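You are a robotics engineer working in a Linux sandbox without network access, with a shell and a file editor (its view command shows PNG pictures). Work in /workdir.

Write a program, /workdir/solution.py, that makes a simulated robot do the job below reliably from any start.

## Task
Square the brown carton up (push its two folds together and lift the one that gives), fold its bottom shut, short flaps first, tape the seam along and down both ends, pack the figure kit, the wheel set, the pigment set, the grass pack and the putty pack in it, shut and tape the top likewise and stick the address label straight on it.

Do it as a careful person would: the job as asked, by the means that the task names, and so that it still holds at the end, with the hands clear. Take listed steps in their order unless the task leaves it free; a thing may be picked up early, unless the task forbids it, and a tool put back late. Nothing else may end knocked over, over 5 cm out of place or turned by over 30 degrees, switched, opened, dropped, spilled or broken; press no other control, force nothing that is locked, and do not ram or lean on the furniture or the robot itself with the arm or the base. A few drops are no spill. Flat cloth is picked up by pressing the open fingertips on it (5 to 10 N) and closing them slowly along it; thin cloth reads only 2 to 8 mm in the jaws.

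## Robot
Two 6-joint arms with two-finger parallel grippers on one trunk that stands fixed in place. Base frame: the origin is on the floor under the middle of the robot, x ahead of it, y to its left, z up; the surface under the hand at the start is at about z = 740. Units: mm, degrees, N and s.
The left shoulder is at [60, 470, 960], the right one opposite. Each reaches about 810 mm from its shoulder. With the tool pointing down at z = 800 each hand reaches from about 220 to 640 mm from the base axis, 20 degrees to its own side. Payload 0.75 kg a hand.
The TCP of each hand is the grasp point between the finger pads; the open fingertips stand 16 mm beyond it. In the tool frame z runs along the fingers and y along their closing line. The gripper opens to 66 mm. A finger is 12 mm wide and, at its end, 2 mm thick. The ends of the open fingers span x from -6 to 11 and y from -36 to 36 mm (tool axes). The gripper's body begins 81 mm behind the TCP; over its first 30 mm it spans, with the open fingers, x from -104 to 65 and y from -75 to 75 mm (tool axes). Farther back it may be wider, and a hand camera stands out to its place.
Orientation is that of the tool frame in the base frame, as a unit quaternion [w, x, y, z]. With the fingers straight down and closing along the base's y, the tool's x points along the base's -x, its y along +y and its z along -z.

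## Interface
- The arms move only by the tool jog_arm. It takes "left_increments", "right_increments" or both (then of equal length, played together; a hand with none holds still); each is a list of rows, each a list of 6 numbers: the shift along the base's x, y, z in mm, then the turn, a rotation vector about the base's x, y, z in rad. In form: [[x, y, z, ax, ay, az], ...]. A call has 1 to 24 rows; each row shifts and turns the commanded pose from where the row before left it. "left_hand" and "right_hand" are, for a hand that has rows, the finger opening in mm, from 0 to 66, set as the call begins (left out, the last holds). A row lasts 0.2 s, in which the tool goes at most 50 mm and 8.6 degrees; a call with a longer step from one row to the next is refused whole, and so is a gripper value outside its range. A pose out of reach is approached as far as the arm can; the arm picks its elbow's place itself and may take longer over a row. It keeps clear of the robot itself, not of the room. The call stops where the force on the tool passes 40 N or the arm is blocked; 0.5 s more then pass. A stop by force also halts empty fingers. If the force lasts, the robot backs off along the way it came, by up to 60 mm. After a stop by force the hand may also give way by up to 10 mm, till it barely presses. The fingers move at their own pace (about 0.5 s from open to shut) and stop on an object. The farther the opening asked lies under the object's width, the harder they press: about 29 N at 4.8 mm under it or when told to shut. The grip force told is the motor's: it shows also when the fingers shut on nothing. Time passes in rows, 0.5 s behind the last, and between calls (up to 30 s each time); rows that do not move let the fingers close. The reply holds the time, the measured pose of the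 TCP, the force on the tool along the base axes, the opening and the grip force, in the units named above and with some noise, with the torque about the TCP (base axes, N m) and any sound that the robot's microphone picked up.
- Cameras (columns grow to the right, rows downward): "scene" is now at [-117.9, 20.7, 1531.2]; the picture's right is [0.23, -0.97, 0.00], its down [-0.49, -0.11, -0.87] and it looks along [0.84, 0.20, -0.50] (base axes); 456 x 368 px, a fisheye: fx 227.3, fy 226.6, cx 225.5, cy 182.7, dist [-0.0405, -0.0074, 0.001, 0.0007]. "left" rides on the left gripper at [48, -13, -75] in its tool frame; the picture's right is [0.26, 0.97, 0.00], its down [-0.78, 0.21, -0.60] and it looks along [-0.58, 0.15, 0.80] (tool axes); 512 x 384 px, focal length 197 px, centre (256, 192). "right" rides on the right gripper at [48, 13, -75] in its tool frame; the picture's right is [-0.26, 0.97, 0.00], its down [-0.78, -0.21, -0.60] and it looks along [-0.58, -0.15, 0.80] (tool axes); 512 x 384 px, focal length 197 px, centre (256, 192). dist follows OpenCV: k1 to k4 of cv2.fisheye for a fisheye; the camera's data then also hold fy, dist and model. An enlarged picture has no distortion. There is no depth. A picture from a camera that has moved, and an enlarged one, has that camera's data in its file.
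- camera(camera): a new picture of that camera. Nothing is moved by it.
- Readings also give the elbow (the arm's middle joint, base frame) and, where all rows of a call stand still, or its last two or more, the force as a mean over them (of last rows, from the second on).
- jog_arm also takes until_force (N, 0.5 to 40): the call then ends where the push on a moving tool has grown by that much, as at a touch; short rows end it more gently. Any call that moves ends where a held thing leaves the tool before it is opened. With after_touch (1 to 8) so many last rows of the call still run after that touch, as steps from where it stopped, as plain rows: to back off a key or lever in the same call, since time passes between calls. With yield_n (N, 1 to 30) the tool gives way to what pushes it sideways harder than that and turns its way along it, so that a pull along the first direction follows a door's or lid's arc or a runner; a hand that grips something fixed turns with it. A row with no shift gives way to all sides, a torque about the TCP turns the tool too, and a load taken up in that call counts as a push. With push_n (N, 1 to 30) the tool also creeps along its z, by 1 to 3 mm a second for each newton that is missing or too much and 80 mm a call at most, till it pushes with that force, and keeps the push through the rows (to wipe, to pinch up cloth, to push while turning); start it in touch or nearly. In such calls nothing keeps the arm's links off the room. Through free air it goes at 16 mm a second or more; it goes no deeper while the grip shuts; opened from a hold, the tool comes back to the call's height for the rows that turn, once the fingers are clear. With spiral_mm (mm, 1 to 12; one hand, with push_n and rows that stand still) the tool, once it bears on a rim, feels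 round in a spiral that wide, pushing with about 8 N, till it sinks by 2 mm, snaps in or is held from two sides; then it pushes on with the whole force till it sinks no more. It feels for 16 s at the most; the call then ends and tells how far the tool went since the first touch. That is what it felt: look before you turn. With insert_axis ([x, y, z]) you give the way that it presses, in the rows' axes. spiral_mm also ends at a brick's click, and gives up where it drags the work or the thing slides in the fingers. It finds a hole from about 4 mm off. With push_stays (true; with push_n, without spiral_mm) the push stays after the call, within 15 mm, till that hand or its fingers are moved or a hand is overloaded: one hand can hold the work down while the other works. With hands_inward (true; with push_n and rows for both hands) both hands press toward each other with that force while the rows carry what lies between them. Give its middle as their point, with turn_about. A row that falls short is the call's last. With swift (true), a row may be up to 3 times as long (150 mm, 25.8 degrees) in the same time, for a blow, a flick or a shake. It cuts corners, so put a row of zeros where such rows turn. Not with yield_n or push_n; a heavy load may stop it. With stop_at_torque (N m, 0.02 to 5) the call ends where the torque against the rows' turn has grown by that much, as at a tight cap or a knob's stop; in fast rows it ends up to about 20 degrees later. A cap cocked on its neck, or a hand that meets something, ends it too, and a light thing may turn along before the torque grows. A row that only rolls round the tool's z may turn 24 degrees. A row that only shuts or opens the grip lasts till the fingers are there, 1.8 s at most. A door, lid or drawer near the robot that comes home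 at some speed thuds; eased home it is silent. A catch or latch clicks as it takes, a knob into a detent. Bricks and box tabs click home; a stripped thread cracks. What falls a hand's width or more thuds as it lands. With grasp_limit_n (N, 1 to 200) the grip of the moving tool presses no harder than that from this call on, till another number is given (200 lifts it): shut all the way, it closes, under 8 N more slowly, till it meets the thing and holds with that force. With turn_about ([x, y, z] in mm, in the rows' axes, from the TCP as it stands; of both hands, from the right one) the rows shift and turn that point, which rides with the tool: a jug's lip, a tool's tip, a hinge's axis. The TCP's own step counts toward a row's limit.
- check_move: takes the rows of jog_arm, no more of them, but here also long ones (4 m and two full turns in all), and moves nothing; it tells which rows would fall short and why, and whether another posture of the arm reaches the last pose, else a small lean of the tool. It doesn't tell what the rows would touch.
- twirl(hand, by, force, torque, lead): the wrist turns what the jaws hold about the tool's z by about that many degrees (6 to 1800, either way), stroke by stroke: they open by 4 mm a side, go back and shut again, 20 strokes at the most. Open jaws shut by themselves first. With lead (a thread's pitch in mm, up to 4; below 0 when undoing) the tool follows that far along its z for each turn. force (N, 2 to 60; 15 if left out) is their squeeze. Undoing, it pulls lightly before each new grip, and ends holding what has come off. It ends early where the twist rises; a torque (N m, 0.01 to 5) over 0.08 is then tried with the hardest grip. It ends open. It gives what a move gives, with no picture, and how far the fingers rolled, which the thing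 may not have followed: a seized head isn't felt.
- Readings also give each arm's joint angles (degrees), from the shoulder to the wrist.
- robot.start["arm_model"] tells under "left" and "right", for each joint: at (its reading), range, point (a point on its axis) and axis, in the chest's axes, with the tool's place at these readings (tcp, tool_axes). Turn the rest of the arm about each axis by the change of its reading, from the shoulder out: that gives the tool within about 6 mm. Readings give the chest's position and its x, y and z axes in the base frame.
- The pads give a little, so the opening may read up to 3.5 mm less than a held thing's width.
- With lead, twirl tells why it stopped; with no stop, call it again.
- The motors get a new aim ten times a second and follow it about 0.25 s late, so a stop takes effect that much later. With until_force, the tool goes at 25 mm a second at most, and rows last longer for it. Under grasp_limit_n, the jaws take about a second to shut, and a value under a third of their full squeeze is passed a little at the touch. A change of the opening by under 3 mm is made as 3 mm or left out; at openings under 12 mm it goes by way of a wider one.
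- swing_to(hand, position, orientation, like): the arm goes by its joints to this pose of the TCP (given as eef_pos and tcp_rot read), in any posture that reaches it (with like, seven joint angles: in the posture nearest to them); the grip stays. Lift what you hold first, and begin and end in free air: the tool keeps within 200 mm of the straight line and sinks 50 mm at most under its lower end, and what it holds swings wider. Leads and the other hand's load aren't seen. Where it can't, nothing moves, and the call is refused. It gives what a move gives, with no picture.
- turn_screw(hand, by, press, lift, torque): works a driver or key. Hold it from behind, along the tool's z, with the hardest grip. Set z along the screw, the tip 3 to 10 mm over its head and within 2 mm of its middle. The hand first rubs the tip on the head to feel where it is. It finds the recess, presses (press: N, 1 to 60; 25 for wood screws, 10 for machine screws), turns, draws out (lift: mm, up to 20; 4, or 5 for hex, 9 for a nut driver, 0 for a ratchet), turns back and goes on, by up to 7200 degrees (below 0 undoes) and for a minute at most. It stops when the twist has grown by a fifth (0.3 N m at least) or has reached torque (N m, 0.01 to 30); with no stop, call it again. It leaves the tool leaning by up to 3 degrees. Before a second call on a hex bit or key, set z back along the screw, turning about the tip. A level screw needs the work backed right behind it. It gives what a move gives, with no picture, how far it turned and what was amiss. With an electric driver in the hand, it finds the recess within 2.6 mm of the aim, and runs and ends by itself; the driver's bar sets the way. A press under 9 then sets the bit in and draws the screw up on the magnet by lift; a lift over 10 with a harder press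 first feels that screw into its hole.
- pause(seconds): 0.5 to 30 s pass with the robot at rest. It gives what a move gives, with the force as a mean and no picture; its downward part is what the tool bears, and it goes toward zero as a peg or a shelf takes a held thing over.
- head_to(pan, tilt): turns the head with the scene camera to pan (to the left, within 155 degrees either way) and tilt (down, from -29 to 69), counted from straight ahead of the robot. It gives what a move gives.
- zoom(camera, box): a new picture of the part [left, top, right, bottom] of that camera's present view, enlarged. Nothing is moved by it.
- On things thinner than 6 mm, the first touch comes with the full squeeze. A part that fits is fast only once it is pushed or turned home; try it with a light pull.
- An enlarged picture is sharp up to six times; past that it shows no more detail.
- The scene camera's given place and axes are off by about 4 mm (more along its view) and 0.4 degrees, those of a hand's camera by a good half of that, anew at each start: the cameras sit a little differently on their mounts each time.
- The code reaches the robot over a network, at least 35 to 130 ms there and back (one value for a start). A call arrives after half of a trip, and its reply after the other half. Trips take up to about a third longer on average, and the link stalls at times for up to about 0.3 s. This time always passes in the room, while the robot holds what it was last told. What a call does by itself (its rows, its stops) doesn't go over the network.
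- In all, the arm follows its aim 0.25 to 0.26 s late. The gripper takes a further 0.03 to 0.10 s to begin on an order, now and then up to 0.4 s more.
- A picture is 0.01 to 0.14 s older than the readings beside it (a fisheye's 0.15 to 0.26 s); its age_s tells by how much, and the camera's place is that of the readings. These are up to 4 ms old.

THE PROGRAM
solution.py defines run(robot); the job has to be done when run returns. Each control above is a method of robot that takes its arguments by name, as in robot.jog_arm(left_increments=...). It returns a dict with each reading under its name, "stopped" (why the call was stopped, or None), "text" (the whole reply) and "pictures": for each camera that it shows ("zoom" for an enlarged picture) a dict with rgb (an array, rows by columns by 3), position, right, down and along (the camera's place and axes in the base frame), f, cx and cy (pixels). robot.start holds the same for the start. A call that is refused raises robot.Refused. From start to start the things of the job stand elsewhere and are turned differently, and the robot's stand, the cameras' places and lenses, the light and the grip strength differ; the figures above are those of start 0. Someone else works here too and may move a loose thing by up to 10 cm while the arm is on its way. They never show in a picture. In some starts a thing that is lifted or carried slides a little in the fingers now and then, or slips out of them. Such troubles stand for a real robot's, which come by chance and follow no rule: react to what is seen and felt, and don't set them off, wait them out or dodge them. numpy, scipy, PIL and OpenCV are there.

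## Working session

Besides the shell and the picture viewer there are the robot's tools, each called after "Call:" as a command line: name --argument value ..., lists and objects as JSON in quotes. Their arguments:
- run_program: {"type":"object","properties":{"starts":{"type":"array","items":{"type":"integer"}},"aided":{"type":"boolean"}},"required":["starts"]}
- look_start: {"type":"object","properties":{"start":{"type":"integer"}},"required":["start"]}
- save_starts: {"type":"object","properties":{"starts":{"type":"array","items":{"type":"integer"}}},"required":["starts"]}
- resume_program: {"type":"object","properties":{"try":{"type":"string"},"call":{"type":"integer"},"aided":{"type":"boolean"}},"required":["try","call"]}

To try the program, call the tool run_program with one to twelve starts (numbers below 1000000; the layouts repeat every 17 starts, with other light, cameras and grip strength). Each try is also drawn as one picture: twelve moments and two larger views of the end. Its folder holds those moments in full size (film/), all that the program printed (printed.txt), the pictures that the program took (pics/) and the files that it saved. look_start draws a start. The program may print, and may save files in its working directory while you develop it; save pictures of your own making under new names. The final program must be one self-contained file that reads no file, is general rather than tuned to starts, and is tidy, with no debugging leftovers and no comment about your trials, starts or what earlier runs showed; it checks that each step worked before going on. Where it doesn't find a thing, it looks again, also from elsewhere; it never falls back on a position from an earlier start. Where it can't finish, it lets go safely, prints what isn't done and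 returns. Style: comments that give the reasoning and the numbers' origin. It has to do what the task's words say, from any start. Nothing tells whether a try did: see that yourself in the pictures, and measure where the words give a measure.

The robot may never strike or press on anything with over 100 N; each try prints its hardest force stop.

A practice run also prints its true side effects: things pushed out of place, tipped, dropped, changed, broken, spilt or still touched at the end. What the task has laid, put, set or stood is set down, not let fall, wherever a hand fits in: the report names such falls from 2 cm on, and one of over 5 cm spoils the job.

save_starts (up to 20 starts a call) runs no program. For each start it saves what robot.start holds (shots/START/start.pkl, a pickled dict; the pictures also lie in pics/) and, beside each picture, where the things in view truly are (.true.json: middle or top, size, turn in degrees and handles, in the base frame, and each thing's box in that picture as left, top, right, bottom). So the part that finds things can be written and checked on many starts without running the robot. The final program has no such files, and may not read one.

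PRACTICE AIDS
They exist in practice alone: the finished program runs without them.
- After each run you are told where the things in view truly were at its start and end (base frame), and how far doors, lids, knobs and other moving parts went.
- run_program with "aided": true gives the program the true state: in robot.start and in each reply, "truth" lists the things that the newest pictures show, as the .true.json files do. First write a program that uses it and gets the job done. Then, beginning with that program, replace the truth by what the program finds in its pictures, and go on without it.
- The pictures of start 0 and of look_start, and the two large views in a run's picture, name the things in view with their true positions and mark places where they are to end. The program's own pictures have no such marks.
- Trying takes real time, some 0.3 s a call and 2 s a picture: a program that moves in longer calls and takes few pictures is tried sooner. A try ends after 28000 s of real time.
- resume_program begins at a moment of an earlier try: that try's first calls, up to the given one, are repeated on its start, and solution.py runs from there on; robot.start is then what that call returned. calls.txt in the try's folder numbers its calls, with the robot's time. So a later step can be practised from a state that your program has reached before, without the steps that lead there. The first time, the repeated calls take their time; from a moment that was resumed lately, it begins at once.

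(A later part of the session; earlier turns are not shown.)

```bash
cd /workdir && cat src/60_carton.py src/70_tape.py
```

```text
# ---------------------------------------------------------------- making the carton

# The carton's measures between its creases, from the pictures.
LENGTH, WIDTH, DEPTH, FLAP, CARD = 220.0, 150.0, 91.0, 75.0, 3.5
END, SIDE = LENGTH / 2 + CARD, WIDTH / 2 + CARD         # from the middle to the outer faces
# Lying, the carton is a sleeve. Its frame is on the table under the front wall's middle, y along that wall.
# Standing, its frame is level with the upper long creases, y along the seam.
RIM_ON_FLAPS, RIM_ON_BOTTOM = TABLE + DEPTH + FLAP + 1, TABLE + DEPTH + 2.5
# Here both arms reach all round the carton, clear of the robot's plate, the label feeder and the tape gun.
WORK = (335, 25)
SHUT, OPEN = dict.fromkeys(HANDS, 0), dict.fromkeys(HANDS, 66)


def leave(body, rise=120, hands=HANDS):
    """Straight up from the work, then to rest."""
    body.move(**{hand: body.arm[hand].goal.pushing(0 * Z) + rise * Z for hand in hands}, speed=25)
    body.rest(hands)


def pressing(sleeve, rise, force):
    """Shut fingertips on both ends of the flat carton, as upright as the reach allows: slanted ones slip."""
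    stage = {}
    for hand, spot in (("left", (-20, 90, 8)), ("right", (0, -200, 12))):
        point = sleeve @ spot + rise * Z
        out = unit((point - shoulder(hand)) * (1, 1, 0))
        tilt = np.degrees(np.arcsin(np.clip((np.hypot(*(point - shoulder(hand))[:2]) - 585) / 216, 0, 1)))
        stage[hand] = place(point, axes(out * sind(tilt) - Z * cosd(tilt), x=-out), TIP + 5 * X, -force * Z)
    return stage


def bring_flat(body, eye):
    """Drags the flat carton to the work spot, where nothing is in the way of the fingers at its folds."""
    goal = flat_pose(*WORK, TABLE)
    for _ in range(4):
        sleeve, _ = find_sleeve(eye)
        if agree(sleeve, goal, 10, 4):
            return
        body.swing(**pressing(sleeve, 110, 0), grip=SHUT)
        body.follow([pressing(sleeve, 20, 0)], free=True)
        body.follow([pressing(sleeve, 0, 0), pressing(sleeve, 0, 10)], speed=6)
        body.follow([pressing(sleeve.toward(goal, t), 0, 10) for t in np.linspace(0, 1, 9)[1:]], speed=10, spin=3)
        body.follow([pressing(goal, 0, 0), pressing(goal, 15, 0)], speed=8)
        leave(body)
    raise Trouble("the flat carton doesn't come to the work spot")


def backstop(sleeve, back=0, rise=0, lean=22, force=0):
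    """The left fingertips, shut and standing on the table against the left fold."""
    point = (0, LENGTH / 2 + 10 * cosd(lean) + back, rise)
    R = rx(-lean) @ rz(90) @ DOWN
    return (sleeve @ place(point, R, TIP - 5 * X)).pushing(sleeve.R @ (0, -force, -2 * (rise == 0)))


NOTCH_FINGER = TIP - 33 * Y         # the outer one of the open right fingers


def in_notch(sleeve, angle, radius=WIDTH, inward=0, down=0):
    """That fingertip at the right fold, which goes round the front wall's right crease as the carton opens."""
    point = (0, -LENGTH / 2 - radius * cosd(angle), CARD + 1 + radius * sind(angle))
    return (sleeve @ place(point, rx(18) @ DOWN, NOTCH_FINGER)).pushing(sleeve.R @ (0, inward, -down))


def raise_sleeve(body, sleeve, angle):
    """Pushes the two folds together and lifts the right one till the end walls stand.

    A fingertip jams if it is slid over the table, so the left one is set down and the carton is pushed up to it.
    Gives the carton's frame from then on, or None if a fingertip lost its fold.
    """
    left, right = (body.arm[hand] for hand in HANDS)
    beside = in_notch(sleeve, angle) + sleeve.R @ (0, -10, 0)
    body.swing(backstop(sleeve, 5, 160), beside + 160 * Z, grip={"left": 0, "right": 66})
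    body.move(backstop(sleeve, 5, 12), beside + 12 * Z, free=True)
    body.move(backstop(sleeve, 5), beside, speed=4)
    sleeve = sleeve + sleeve.R @ (0, 5 + left.held_back()[1], 0)
    body.move(right=in_notch(sleeve, angle), speed=4)
    body.move(backstop(sleeve, force=11), in_notch(sleeve, angle, inward=12))
    DBG('squeezed', sleeve, left, right)
    for last in (30, 84):
        stages = [{"left": backstop(sleeve, lean=np.interp(a, (50, 84), (22, 33)), force=force),
                   "right": in_notch(sleeve, a, inward=force, down=max(a - 30, 0) / 9)}
                  for a in range(6, last + 1, 6) if a > angle for force in [np.interp(a, (14, 30, 84), (12, 8, 3))]]
        if body.lag() > 9 or stages and not body.follow(stages, speed=last / 12):
            return None
        DBG(last, sleeve, left, right)
        angle = max(angle, last)
    return sleeve if body.lag() < 9 else None


def DBG(tag, sleeve, left, right):
    P('  ', tag, 'L', sleeve.inv() @ (left.pose @ TIP), left.held_back()[:3], left.force, 'R', sleeve.inv() @ (right.pose @ NOTCH_FINGER), right.held_back()[:3], right.force)
    quick(DEV.eye.body, tag)


def overbend(body, sleeve, start):
    """The creases spring back by about 50 degrees, less after a while held; their stop is at 135.

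    The fingertip lies deep in the fold, so the walls stand 3 degrees beyond the angle it is sent to.
    """
    body.move(right=[in_notch(sleeve, a, down=np.interp(a, (105, 125), (12, 4))) for a in np.linspace(start, 131, 9)],
              speed=5)
    DBG(131, sleeve, *body.arm.values())
    body.wait(30)
    body.move(right=[in_notch(sleeve, a, down=2) for a in np.linspace(131, 86.5, 8)], speed=6)
    DBG(86.5, sleeve, *body.arm.values())
    body.move(right=[in_notch(sleeve, 86.5), in_notch(sleeve, 86.5, WIDTH + 25)], speed=3)


def square_up(body, eye):
    for _ in range(5):
        sleeve, angle = find_sleeve(eye)
        if angle > 86.5:
            return
        if angle > 70:
            body.swing(right=in_notch(sleeve, angle - 3, WIDTH + 60), grip={"right": 66})
            body.move(right=in_notch(sleeve, angle - 3, WIDTH + 10), free=True)
            body.move(right=[in_notch(sleeve, angle - 3), in_notch(sleeve, angle - 3, down=12)], speed=4)
            overbend(body, sleeve, angle - 3)
        elif sleeve := raise_sleeve(body, sleeve, angle):
            # Pressed down on its standing wall, the carton stays put without the left hand.
            body.move(backstop(sleeve, lean=33, force=1), in_notch(sleeve, 85, inward=2, down=15), speed=4)
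            body.move([backstop(sleeve, 8, 15, 33), backstop(sleeve, 40, 60, 33), backstop(sleeve, 150, 180)], speed=12)
            overbend(body, sleeve, 85)
        else:
            body.move(**{hand: arm.goal.pushing(0 * Z) + (0, -15 * MIRROR[hand], 25) for hand, arm in body.arm.items()},
                      speed=6)
        leave(body)
    raise Trouble("the carton isn't squared up")


def clamp(middle, back=0, force=0, roll=0, rise=12):
    """Both hands level against the end walls, rolled about the line between them.

    Fingertips hold by friction only within about 12 degrees of square on; that much lifts the wrists off the table.
    The left hand is open and the right one shut: three points all touch, four wouldn't.
    """
    stage = {}
    for hand, m in MIRROR.items():
        tilt = rise * cosd(roll)
        R = ry(roll) @ rx(m * (90 - tilt)) @ rz(-90 * m) @ DOWN
        stage[hand] = (middle @ place((0, -m * (END + back + 5 * abs(sind(tilt))), 0), R)).pushing(m * force * middle.R[:, 1])
    return stage


def roll_over(body, start, roll_from, roll_to, end):
    """Takes the carton between the hands, lifts it, rolls it about its length and sets it down on the work spot."""
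    force, aloft = 8, flat_pose(*WORK, TABLE + 165)     # its corners sweep a radius of 144 mm
    body.swing(**clamp(start + 170 * Z, 45, roll=roll_from), grip={"left": 66, "right": 0})
    body.follow([clamp(start + 30 * Z, 35, roll=roll_from), clamp(start, 12, roll=roll_from)], free=True)
    body.follow([clamp(start, 0, f, roll_from) for f in (0, force)], speed=4)
    DBG2('clamped', start, body)
    body.follow([clamp(start + 20 * Z, 0, force, roll_from), clamp(aloft, 0, force, roll_from)], speed=10)
    DBG2('lifted', aloft, body)
    body.follow([clamp(aloft, 0, force, r) for r in np.linspace(roll_from, roll_to, 19)], speed=15, spin=5)
    DBG2('rolled', aloft, body)
    body.follow([clamp(end + 10 * Z, 0, force, roll_to), clamp(end, 0, force, roll_to)], speed=8)
    DBG2('down', end, body)
    body.follow([clamp(end, 0, 0, roll_to), clamp(end + 5 * Z, 20, 0, roll_to)], speed=6)
    body.follow([clamp(end + 170 * Z, 50, 0, roll_to)], speed=25)
    body.rest()


def DBG2(tag, frame, body):
    P('  ', tag, *[x for h, a in body.arm.items() for x in (h[0], frame.inv() @ (a.pose @ TIP), a.held_back(), a.force.round())])
    look(body, frame.p, 150); 


def stand_up(body, eye):
    """Onto its top flaps, so that the bottom is up. Held 10 mm above its middle, the hands clear the table."""
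    sleeve, _ = find_sleeve(eye)
    roll_over(body, sleeve + (SIDE + 10) * Z, -90, 0, flat_pose(*WORK, TABLE + FLAP + DEPTH / 2) + 10 * X)


def on_flap(box, crease, angle, radius, R, back=0, force=0):
    """Fingertips `radius` up the outside of the flap at this crease, which is bent in by `angle`, or `back` off it.

    Of a flap that leans out they can't get at the outside; there they push its edge with their flank.
    """
    inward = -unit(crease * (1, 1, 0))
    along = lambda a: inward * sind(a) + Z * cosd(a)
    into = along(max(angle, 0) + 90)
    corner = 5 * abs(R[:, 0] @ into) + 1.5 * abs(R[:, 1] @ into)
    point = crease + FLAP * along(angle) - (FLAP - radius) * along(max(angle, 0)) - (CARD + corner + back) * into
    return (box @ place(point, R)).pushing(box.R @ into * force)


def on_short_flaps(box, angle, radius=62, back=0, force=0):
    """Open fingers on both short flaps, whose creases lie 4 mm under the long ones. One tip would skew the carton.

    Leaning out by 33 degrees or more, the hand's plate stays beyond the ends of the long flaps.
    """
    lean = np.interp(radius, (30, 62), (33, 45))
    return {hand: on_flap(box, vec(0, -m * LENGTH / 2, -4), angle, radius, rx(m * lean) @ rz(90 * m) @ DOWN, back, force)
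            for hand, m in MIRROR.items()}


def fold_short(body, box):
    """Folds both short flaps in and on to their stop at 135 degrees, from where they spring back to about level."""
    body.swing(**on_short_flaps(box + 90 * Z, 0, back=25), grip=OPEN)
    body.follow([on_short_flaps(box, 0, back=15)], free=True)
    body.follow([on_short_flaps(box, a, force=min(a / 4, 4)) for a in (0, 5, 15, 30, 45, 60, 75)], speed=6)
    DBG3(75, box, body)
    deep = [on_short_flaps(box, a, 30, force=8) for a in (85, 95, 105, 115, 125, 132)]
    body.follow([on_short_flaps(box, 80, 30, force=4)] + deep, speed=4)
    DBG3(134, box, body)
    body.wait(25)
    body.follow([on_short_flaps(box, a, 30) for a in (120, 105, 90, 75, 60)], speed=5)
    leave(body)


def DBG3(tag, frame, body):
    P('  ', tag, *[x for h, a in body.arm.items() for x in (h[0], frame.inv() @ (a.pose @ TIP), a.held_back()[:3], a.force.round())])
    allq(body)


def on_long_flaps(box, angle, back=0, force=0):
    """Shut fingertips on the middle of both long flaps, the left hand's on the far one.

    These slants keep the hands 20 mm or more off the carton, the robot's plate and each other, and within reach.
    """
    return {"left": on_flap(box, WIDTH / 2 * X, angle, 60, rx(-40) @ ry(10) @ rz(90) @ DOWN, back, force),
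            "right": on_flap(box, -WIDTH / 2 * X, angle, 60, rx(25) @ ry(-26) @ rz(60) @ DOWN, back, force)}


def fold_long(body, box):
    body.swing(**on_long_flaps(box + 60 * Z, 0, 20), grip=SHUT)
    body.follow([on_long_flaps(box, 0, 15)], free=True)
    body.follow([on_long_flaps(box, a, force=min(a / 2.5, 6)) for a in (0, 5, 15, 30, 45)], speed=5)
    DBG3(45, box, body)
    body.follow([on_long_flaps(box, a, force=7) for a in (60, 75, 90)], speed=5)
    DBG3(90, box, body)
    body.wait(25)
    body.follow([on_long_flaps(box, a) for a in (75, 60, 45)] + [on_long_flaps(box, 45, 15)], speed=8)
    leave(body)


def shorts(body, eye):
    fold_short(body, find_box(eye, RIM_ON_FLAPS))


def longs(body, eye):
    fold_long(body, find_box(eye, RIM_ON_FLAPS))


def at_corners(box, side, back=0, force=0):
    """Open fingers astride two opposite upright edges: the left hand's is the far (side 1) or near one of its end."""
    stage = {}
    for hand, m in MIRROR.items():
        corner, out = -m * vec(side * SIDE, END, 0), -m * unit((side, 1, 0))
        tool = place(corner + (back - 31) * out - 27 * Z, axes(-Z - 0.27 * out, x=out))
        stage[hand] = (box @ tool).pushing(-force * box.R @ unit(corner))
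    return stage


def slide(body, box, goal, side):
    """Pushes and turns the standing carton over the table. Held by two corners, it needs no friction."""
    body.swing(**at_corners(box + 110 * Z, side, 20), grip=OPEN)
    body.follow([at_corners(box + 10 * Z, side, 18), at_corners(box, side, 14)], speed=20, free=True)
    body.follow([at_corners(box, side, 0, f) for f in (0, 3)], speed=5)
    body.follow([at_corners(box.toward(goal, t), side, 0, 3) for t in np.linspace(0, 1, 19)[1:]], speed=15, spin=5)
    DBG3('slid', goal, body)
    body.follow([at_corners(goal, side), at_corners(goal, side, 14)], speed=7)
    leave(body)


def half_turn(body, eye, rim):
    """In two quarter turns, which is as far as the hands can go round."""
    across = flat_pose(*WORK, rim, 90)
    slide(body, find_box(eye, rim), across, 1)
    slide(body, find_box(eye, rim, flat_pose(*WORK, rim, -90)), flat_pose(*WORK, rim), -1)
# ---------------------------------------------------------------- taping

# The gun's frame is in its middle: x from the handle to the roller, z along the roller's axle.
HANDLE, ROLLER, GUN_FOOT, GUN_MIDDLE = vec(-95, -17, 0), vec(142, -52, 0), vec(150, -52, -27), vec(35, 0, 0)
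ROLLER_RADIUS, GUN_WEIGHT = 11, 3.5
GUN_READY = Pose((370, -370, 1090), rx(15) @ ry(26) @ DOWN)       # the gun then hangs clear of everything


def on_handle(gun):
    return Pose(gun @ HANDLE + 8 * Z, axes(-Z, y=gun.R[:, 1]))


def take_gun(body, eye):
    """The gun lies on its side. Lifted by the handle, it swings down between the pads till it hangs nearly straight.

    Gives the place where it lay.
    """
    arm = body.arm["right"]
    gun = find_gun(eye)
    tool = on_handle(gun)
    body.swing(right=tool + 150 * Z, grip={"right": 50})
    body.move(right=tool + 35 * Z, free=True)
    body.move(right=tool, speed=10)
    body.grip("right", 0, rows=5, grasp_limit_n=200)
    arm.load = GUN_WEIGHT * Z, vec(-55, 17, 118)
    body.move(right=[tool + gun.R @ way for way in ((20, 0, 112), (80, 0, 212), (100, 30, 312))], speed=15)
    body.move(right=GUN_READY, spin=4, free=True)
    return gun


def put_gun_back(body, eye, gun):
    """Stands the gun on its roller's end where that lay, and lowers the handle on an arc about it."""
    arm, tool = body.arm["right"], on_handle(gun)
    body.move(right=tool + gun.R @ (140, 0, 292), speed=20, spin=4, free=True)
    foot = find_held_gun(body, eye) @ GUN_FOOT
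    radius, hang = np.hypot(foot[0], foot[2]), heading((-foot[0], foot[2]))

    def leaning(angle, rise=-1):
        return place(gun @ GUN_FOOT + rise * Z, tool.R, vec(-radius * cosd(angle), foot[1], radius * sind(angle)))

    body.move(right=leaning(hang, 15), speed=15, free=True)
    body.move(right=leaning(hang, 2), speed=5)
    arm.unload()
    body.move(right=[leaning(a) for a in np.linspace(hang, 9, 9)], speed=10)
    release(body, "right", 50, 120 * Z)
    body.rest()


def rolling(box, held, y, z, lean, push=(0, 0), aside=0):
    """The tool's pose that puts the roller's axle across the seam at y, z; the handle leans ahead, to the right."""
    R = rx(lean) @ ry(aside) @ axes(X, x=-Z)
    return (box @ place((0, y, z), R, ROLLER) @ held.inv()).pushing(box.R @ (0, *push))


def holding_down(box, rise, force=0):
    """The left fingers on both long flaps near their left end, one each side of the seam."""
    return (box @ place((0, 90, CARD + rise), rx(-45) @ rz(90) @ DOWN)).pushing(-force * Z)


def backing(box, back=0, force=0):
    """The left fingers against the left wall, at the height where the roller presses on the right one."""
    return (box @ place((0, END + 3.5 + back, -45), rx(-50) @ rz(90) @ DOWN)).pushing(-force * box.R[:, 1])


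def DBG4(tag, box, body, size=0):
    G = true_gun(body); a = body.arm['right']
    P('  ', tag, 'roller', box.inv() @ (G @ ROLLER), 'lean %.0f' % heading((box.R.T @ G.R[:, 0])[[2, 1]] * (-1, 1)), 'e', a.held_back(), a.force.round(), 'L', body.arm['left'].held_back()[:3])
    if size: look(body, box @ (0, -60, 0), size)


def lay_strip(body, eye, rim, first):
    """Tapes from just left of the middle along the seam to the right, and on down that wall."""
    arm = body.arm["right"]
    gun = take_gun(body, eye)
    box = find_box(eye, rim)
    held = find_held_gun(body, eye)
    arm.contact, arm.load = held @ ROLLER, (GUN_WEIGHT * Z, held @ GUN_MIDDLE)
    ck(body, 'gun')
    if first:
        body.swing(left=holding_down(box, 100) + 60 * Y, grip={"left": 56})
        body.move(left=holding_down(box, 60), free=True)
        body.move(left=[holding_down(box, 40), holding_down(box, 6, 8), holding_down(box, 0, 15)], speed=5)
        DBG3('held', box, body)
    top = CARD + ROLLER_RADIUS
    body.move(right=[rolling(box, held, -190, 75, 25, aside=-10), rolling(box, held, -100, 75, 35, aside=-5),
                     rolling(box, held, 20, top + 20, 38)], speed=20, spin=4, free=True)
    DBG4('over', box, body)
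    held = find_held_gun(body, eye)
    body.move(right=[rolling(box, held, 20, top, 38, (0, -f)) for f in (3, 10)], speed=5)
    DBG4('down', box, body)
    body.move(right=rolling(box, held, -105, top, 38, (-1, -10)), speed=5)
    DBG4('end', box, body, 110)
    if first:
        body.move(left=[holding_down(box, 0), holding_down(box, 25) + 45 * Y], speed=8)
    else:
        body.swing(left=backing(box, 45) + 80 * Z, grip={"left": 66})
    body.move(left=backing(box, 12), free=True, grip={"left": 66})
    body.move(left=backing(box), speed=4)
    DBG3('backed', box, body)
    wall = -END - ROLLER_RADIUS
    body.move(right=[rolling(box, held, -110, top + 9, 42), rolling(box, held, wall - 12, top + 6, 55),
                     rolling(box, held, wall - 14, -15, 62)], speed=6, spin=3, free=True)
    DBG4('round', box, body)
    ck(body, 'round')
    for y, z, lean, f in ((wall, -15, 64, 0), (wall + 10, -15, 66, 3), (wall + 20, -15, 68, 6), (wall + 20, -40, 68, 6), (wall + 20, -65, 68, 6)):
        body.move(left=backing(box, 0, f), right=rolling(box, held, y, z, lean, (f, 0)), speed=4, spin=2)
        DBG4('wall', box, body)
    look(body, box @ (0, -60, 0), 110)
    ck(body, 'wall')
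    for lean in (58, 50, 44, 38):
        body.move(right=rolling(box, held, wall + 20, -65, lean, (6, 0)), speed=5, spin=2)
        DBG4('cut', box, body)
    body.move(left=backing(box, 15), right=[rolling(box, held, wall - 25, -55, 38), rolling(box, held, wall - 70, -5, 32)], speed=10)
    leave(body, hands=["left"])
    body.move(right=GUN_READY, speed=20, spin=4, free=True)
    put_gun_back(body, eye, gun)
    find_gun(eye)
    look(body, box.p, 120)


def strip1(body, eye):
    lay_strip(body, eye, RIM_ON_FLAPS, True)


def turn1(body, eye):
    half_turn(body, eye, RIM_ON_FLAPS)


def strip2(body, eye):
    lay_strip(body, eye, RIM_ON_FLAPS, False)
```

```bash
cd /workdir && cat stubs.py dev.py mk.py e1.py G M env.py
```

```text
# ======== truth stubs ========
def _t(name): return DEV.T[name]
def _top(t,near=0):
    return flat_pose(t['centre'][0],t['centre'][1],t['foot_top_z'][1],near+wrap(t['yaw']-near,180))
def t_find_packs(eye,names):
    eye.view(vec(450,250,TABLE),900)
    return {n:_top(_t(n)) for n in names}
def t_find_pack(eye,name,guess):
    eye.view(guess.p,300); return _top(_t(name),yaw_of(guess))
def t_find_label(eye):
    eye.view(vec(585,-40,815),400); t=_t('address label'); return flat_pose(*t['centre'],wrap(t['yaw']+90,180))
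def use_stubs(*skip):
    g=globals()
    for k in list(g):
        if k.startswith('t_') and k[2:] not in skip: g[k[2:]]=g[k]
def drive(robot,steps):
    """runs the steps, with a checkpoint behind each"""
    b=begin(robot)
    if STATE is None or 'eye' not in STATE: eye=Eye(b)
    else: eye=_unplain(STATE['eye']); eye.body=b
    DEV.eye=eye; DEV.scene=eye.lens
    for s in steps:
        name=getattr(s,'__name__','x')
        try: s(b,eye)
        except Trouble as e:
            import traceback
            P('TROUBLE',name,e,[f'{f.name}:{f.lineno}' for f in traceback.extract_tb(e.__traceback__)][1:]); ck(b,'fail'); return
        ck(b,name)
def calibrate(b,eye):
    eye.calibrate(); P('cal',eye.fit,b.arm['left'].offset,b.arm['right'].offset,Pose().step_to(eye.mount))
def t_find_sleeve(eye,guess=None):
    eye.view(vec(360,-120,760),620); t=_t('brown carton')
    w=[DEV.T[k] for k in('brown carton left wall','brown carton right wall','brown carton back wall') if k in DEV.T]
    w=max(w,key=lambda t:t.get('n',0)); a=180-w['now'] if 'back' in w['name'] else w['now']
    P('sleeve',t['centre'],t['yaw'],t['tilt'],a)
    return flat_pose(*t['centre'][:2],TABLE,wrap(t['yaw']+90,180)),a
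def t_find_box(eye,rim,guess=None):
    g=guess or flat_pose(*WORK,rim)
    eye.view(g.p,480); tell(DEV.last,'box')
    t=_t('brown carton'); yaw=yaw_of(g)+wrap(t['yaw']+90-yaw_of(g),180)
    c=vec(*t['centre']); i=_t('brown carton inside')
    return flat_pose(*i['top'][:2],rim,yaw)
def t_find_gun(eye,guess=None):
    eye.view(vec(400,-480,770),480); t=_t('red tape gun'); P('gun lies',t['centre'],t['yaw'],t['tilt'])
    return flat_pose(*t['centre'],t['yaw'])
def t_find_held_gun(body,eye):
    a=body.arm['right']; eye.view(a.pose@vec(-55,0,130),330)
    return a.pose.inv()@true_gun(body)
# ======== development harness ========
import pickle, json
np.set_printoptions(precision=1,suppress=True,linewidth=200)
A=vec
def _project(pic,P):
    d=np.asarray(P,float)-pic['position']
    x,y,z=d@pic['right'],d@pic['down'],d@pic['along']
    if pic.get('model')=='fisheye':
        r=np.hypot(x,y); t=np.arctan2(r,z); k=pic['dist']
        td=t*(1+k[0]*t**2+k[1]*t**4+k[2]*t**6+k[3]*t**8)
        return np.stack([pic['cx']+pic['f']*td*x/r,pic['cy']+pic['fy']*td*y/r],-1)
    return np.stack([pic['cx']+pic['f']*x/z,pic['cy']+pic['f']*y/z],-1)
class DEV: n=0; T={}; scene=None; log=[]; verbose=True; last=None; robot=None; eye=None
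def P(*a):
    with open('log.txt','a') as f: print(DEV.n,*a,file=f)
_call=Body.call
def call(s,tool,**kw):
    r=_call(s,tool,**kw); DEV.n+=1; DEV.last=r
    for t in r.get('truth') or []: DEV.T[t['name']]=dict(t,n=DEV.n)
    if 'scene' in (r.get('pictures') or {}): DEV.scene={k:v for k,v in r['pictures']['scene'].items() if k!='rgb'}
    if tool=='jog_arm':
        with open('tr.pkl','ab') as f: pickle.dump(dict(n=DEV.n,stopped=r['stopped'],**{h:dict(sent=(a.sent.p,a.sent.R),q=a.q,pose=(a.pose.p,a.pose.R),F=a.force,drag=a.drag,trim=a.trim,goal=(a.goal.p,a.goal.R,a.goal.force),w=a.width,T=r[h+'_ft_torque'],moved=h+'_increments' in kw) for h,a in s.arm.items()}),f)
    if tool not in('camera','zoom'):
        extra=[l for l in r['text'].split('\n') if not l.startswith(('left_','right_','time','chest','head','stops so far')) and not (l.startswith(('left joints allow','right joints allow')))]
        if extra: P('   >>',' | '.join(extra)[:220])
    elif r.get('truth') is not None:
        pic=r['pictures'].get('zoom') or r['pictures'].get(kw['camera'])
        pickle.dump(dict(pic=dict(pic,rgb=None),truth=r['truth'],arms={h:(a.pose.p,a.pose.R,a.q,a.width) for h,a in s.arm.items()},kw=kw,mount=DEV.eye and (DEV.eye.mount.p,DEV.eye.mount.R),tag=[f.name for f in __import__('traceback').extract_stack()][-6:-1]),open(f'p{DEV.n:04d}.pkl','wb'))
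        cv2.imwrite(f'p{DEV.n:04d}.png',pic['rgb'][...,::-1])
    return r
Body.call=call
def show(s,h):
    a=s.arm[h]; e=a.held_back()
    P(h[0],a.pose.p.round().astype(int),'e',e[:3],e[3:].round().astype(int),'F',a.force.round().astype(int),'o',a.width,'q',a.q.round().astype(int))
_move=Body.move
def move(s,left=None,right=None,**kw):
    ok=_move(s,left,right,**kw)
    if DEV.verbose:
        for h,w in zip(HANDS,(left,right)):
            if w is not None: show(s,h)
    return ok
Body.move=move
_grip=Body.grip
def grip(s,hand,opening,**kw):
    w=_grip(s,hand,opening,**kw); P(hand[0],'grip',opening,'->',w); return w
Body.grip=grip
def dhead(b,pan,tilt):
    b.call('head_to',pan=pan,tilt=tilt); b.call('camera',camera='scene')
def tell(r,tag=''):
    o=[]
    for t in r.get('truth') or []:
        n=t['name']; I=lambda v:[int(x) for x in v]
        if n=='brown carton': o.append(f"C{I(t['centre'])} yaw{t['yaw']:.0f} tilt{t['tilt']}")
        elif n=='brown carton inside': o.append(f"In{I(t['top'])}")
        elif 'now' in t: o.append(''.join(w[0] if w!='bottom' else 'B' for w in n.split()[2:] if w!='flap')+f"={t['now']:.0f}")
        elif 'gun' in n: o.append(f"gun{I(t['centre'])} {t['yaw']:.0f} {t['tilt']}")
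        elif n not in('figure kit','wheel set','pigment set','grass pack','putty pack','address label','label feeder','carton leaflet'): o.append(str(t))
    P('T',tag,' '.join(sorted(o)))
def look(b,Pt,size=150,tag=''):
    u,v=_project(DEV.scene,Pt); u=int(np.clip(u-size/2,0,456-size)); v=int(np.clip(v-size/2,0,368-size))
    r=b.call('zoom',camera='scene',box=[u,v,u+size,v+size]); tell(r,tag); return r
def hlook(b,h,box=None,tag=''):
    r=b.call('camera',camera=h) if box is None else b.call('zoom',camera=h,box=box); tell(r,tag); return r
def _plain(o):
    if isinstance(o,dict): return {k:_plain(v) for k,v in o.items() if k not in('robot','body')}
    if isinstance(o,(list,tuple)): return type(o)(_plain(v) for v in o)
    if hasattr(o,'__dict__') and type(o).__name__ in globals(): return {'__cls':type(o).__name__,**_plain(o.__dict__)}
    return o
def _unplain(o):
    if isinstance(o,dict):
        d={k:_unplain(v) for k,v in o.items() if k!='__cls'}
        if '__cls' in o:
            x=object.__new__(globals()[o['__cls']]); x.__dict__.update(d)
            if o['__cls']=='Pose' and 'force' not in d: x.force=np.zeros(3)
            return x
        return d
    if isinstance(o,(list,tuple)): return type(o)(_unplain(v) for v in o)
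    return o
def ck(b,name):
    pickle.dump(dict(b=_plain(b),n=DEV.n,T=DEV.T,scene=DEV.scene,**({'eye':_plain(DEV.eye)} if DEV.eye else {})),open(f'ck_{name}.pkl','wb')); P('CK',name,'t=%.0f'%(DEV.last or {}).get('time',0))
OFF0=dict(left=A(-1.3,-.05,-.02,2.23,0,-.79),right=A(1.03,.16,-.04,-1.29,-2.51,-1.61))
def begin(robot,cls=None):
    if STATE is None:
        for t in robot.start.get('truth') or []: DEV.T[t['name']]=t
        return (cls or Body)(robot)
    b=_unplain(STATE['b']); b.robot=robot; DEV.n=STATE['n']; DEV.T=STATE['T']; DEV.scene=STATE['scene']
    if cls: b.__class__=cls
    for h,a in b.arm.items():
        if not hasattr(a,'load'): a.unload()
        if not hasattr(a,'offset'): a.offset=np.zeros(6); a.recalibrate(OFF0[h])
    return b
def true_gun(b,h='right',fresh=True):
    if type(b.robot).__name__=='Fake':
        Rg=axes(vec(-.93,0,-.37),x=vec(-.37,0,.93)); return b.arm[h].pose@Pose(vec(-90,-39,233)-Rg@vec(142,-52,0),Rg)
    if fresh: b.call('zoom',camera=h,box=[0,0,512,384])
    t=DEV.T['red tape gun']; c=A(*t['centre']); d=unit(c-A(*t['handles'][0]))
    z=unit(np.cross(d,b.arm[h].pose.R[:,1])); R=np.column_stack([d,np.cross(z,d),z])@rz(-10.6)
    G=Pose(c,R); rel=b.arm[h].pose.inv()@G
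    P('gun',t['n'],'roller',G@A(142,-52,0),'x',(R[:,0]*100).round(),'in hand: roller',rel@A(142,-52,0),'handle',rel@A(-93.4,-17.5,0),'swing %.0f lean %.0f'%(np.degrees(np.arctan2(rel.R[0,0],rel.R[2,0])),np.degrees(np.arcsin(rel.R[1,0]))))
    return G
def quick(b,tag=''):
    r=b.call('zoom',camera='scene',box=[130,60,330,260]); T={t['name']:t for t in r['truth']}; c=T.get('brown carton',{})
    P('Q',tag,c.get('centre'),c.get('yaw'),c.get('tilt'),' '.join(''.join(w[0] if w!='bottom' else 'B' for w in n.split()[2:] if w!='flap')+f"={t['now']:.1f}" for n,t in sorted(T.items()) if 'now' in t))
def tip(point,R): return Pose(np.asarray(point,float)-16*R[:,2],R)
def at(pt,R,local,F=(0,0,0)): return Pose(A(*pt)-R@A(*local),R,F)
RR=axes(-Z,y=Y)
class Fake:
    """offline robot that follows its commands exactly: tests reach only"""
    def __init__(s,b=None):
        s.start=pickle.load(open('/workdir/shots/0/start.pkl','rb')); s.start['truth']=[]; s.worst={}; s.t=0
        s.pose={h:(b.arm[h].sent if b else Arm(h,s.start).pose) for h in HANDS}; s.q={h:(b.arm[h].q if b else Arm(h,s.start).q) for h in HANDS}
    def reply(s):
        r=dict(stopped=None,text='',truth=[],pictures={k:dict(s.start['pictures']['scene']) for k in('scene','zoom','left','right')})
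        for h in HANDS:
            x,y,z,w=Rotation.from_matrix(s.pose[h].R).as_quat(); q=s.q[h]
            r.update({h+'_tcp_rot':[w,x,y,z],h+'_eef_pos':s.pose[h].p,h+'_joint angles':np.insert(q,2,0),h+'_wrist_force':[0,0,0],h+'_ft_torque':[0,0,0],h+'_opening':20})
        return r
    def jog_arm(s,**kw):
        for h in HANDS:
            for row in kw.get(h+'_increments') or []:
                s.pose[h]=s.pose[h].nudged(np.r_[row[:3],np.degrees(row[3:])]); q=inverse(h,s.pose[h],s.q[h])
                w=s.worst.setdefault(h,dict(slack=99,pitch=99,jump=0))
                w['slack']=min(w['slack'],round(slack(q))); w['pitch']=min(w['pitch'],round(abs(q[4]))); w['jump']=max(w['jump'],round(abs(q-s.q[h]).max())); s.q[h]=q
        s.t+=.5+.2*max(len(kw.get(h+'_increments') or []) for h in HANDS)
        return s.reply()
    def __getattr__(s,n): return lambda **kw: s.reply()
def allq(b,tag=''):
    r=b.call('zoom',camera='scene',box=[100,20,340,260]); T={t['name']:t for t in r['truth']}; c=T.get('brown carton',{})
    P('Q',tag,c.get('centre'),c.get('yaw'),c.get('tilt'),' '.join(''.join(w[0] if w!='bottom' else 'B' for w in n.split()[2:] if w!='flap')+f"={t['now']:.0f}" for n,t in sorted(T.items()) if 'now' in t and(abs(t['now'])>.9) and n[13:] not in('back wall','right wall')))
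def true_carton(b,fresh=True):
    """standing carton's frame (y along the seam) from the truth"""
    if fresh: b.call('zoom',camera='scene',box=[100,20,340,260])
    t=DEV.T['brown carton']; i=DEV.T['brown carton inside']
    C=Pose((i['top'][0],i['top'][1],0),rz(wrap(t['yaw']+90,180))); P('carton',C.p[:2],wrap(t['yaw']+90,180),i['n'],t['n']); return C
#!/usr/bin/env python3
"""mk.py exp.py [run ckname]: build solution.py from src + dev harness + experiment, with an embedded checkpoint"""
import sys,base64,glob,pickle,zlib
src='\n\n'.join(open(f).read() for f in sorted(glob.glob('src/*.py')))+'\n'+open('dev.py').read()+open('stubs.py').read()
st='STATE=None\n'
if len(sys.argv)>2:
    f=glob.glob(f'runs/{sys.argv[2]}*/ck_{sys.argv[3]}.pkl')[0]
    b=open(f,'rb').read(); print(f,'call',pickle.loads(b)['n'])
    st=f'import base64,zlib\nSTATE=pickle.loads(zlib.decompress(base64.b64decode({base64.b64encode(zlib.compress(b))!r})))\n'
open('solution.py','w').write(src+st+open(sys.argv[1]).read())
compile(open('solution.py').read(),'solution.py','exec')
import os,tempfile,traceback
if os.environ.get('DRY'):
    g={'__name__':'dry'}; exec(compile(open('solution.py').read(),'solution.py','exec'),g)
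    os.chdir(tempfile.mkdtemp())
    try:
        f=g['Fake'](g['_unplain'](g['STATE']['b']) if g['STATE'] else None); g['run'](f); print('dry ok',f.worst,round(f.t))
    except Exception as e: print('DRY FAIL',repr(e)[:300],[f.lineno-(src+st).count('\n') for f in traceback.extract_tb(e.__traceback__) if f.name=='run'])
def run(robot):
    DEV.verbose=False
    use_stubs(); drive(robot,[strip1,turn1,strip2])
#!/bin/bash
# G run [pattern]: logs of a run (all starts), flap angles near zero left out
for d in /workdir/runs/$1_start*; do echo "== ${d##*/}"; grep -E "${2:-.}" $d/log.txt | sed -E 's/ [bflr][Bt]=-?0\.[0-9]//g; s/np\.float64//g; s/  +/ /g; s/\[ /[/g' | tail -${N:-60} | cut -c1-${W:-220}; done
#!/bin/bash
# M run cols w [tag-pattern] : mosaic of the last N pictures of a run whose call stack matches
python3 - "$@" <<'P'
import sys,glob,pickle,re,os
sys.path.insert(0,'/workdir'); from mos import mos
a=sys.argv[1:]; pat=a[3] if len(a)>3 else 'look'
f=[f[:-3]+'png' for f in sorted(glob.glob(f'/workdir/runs/{a[0]}*/p*.pkl')) if re.search(pat,' '.join(pickle.load(open(f,'rb')).get('tag',[])))]
mos(f[-int(os.environ.get('N',12)):],'/workdir/v/a.png',int(a[1]),int(a[2]))
P
import glob
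for f in sorted(glob.glob('/workdir/src/*.py')): exec(compile(open(f).read(),f,'exec'))
STATE=None
exec(open('/workdir/dev.py').read())
exec(open('/workdir/stubs.py').read())
```

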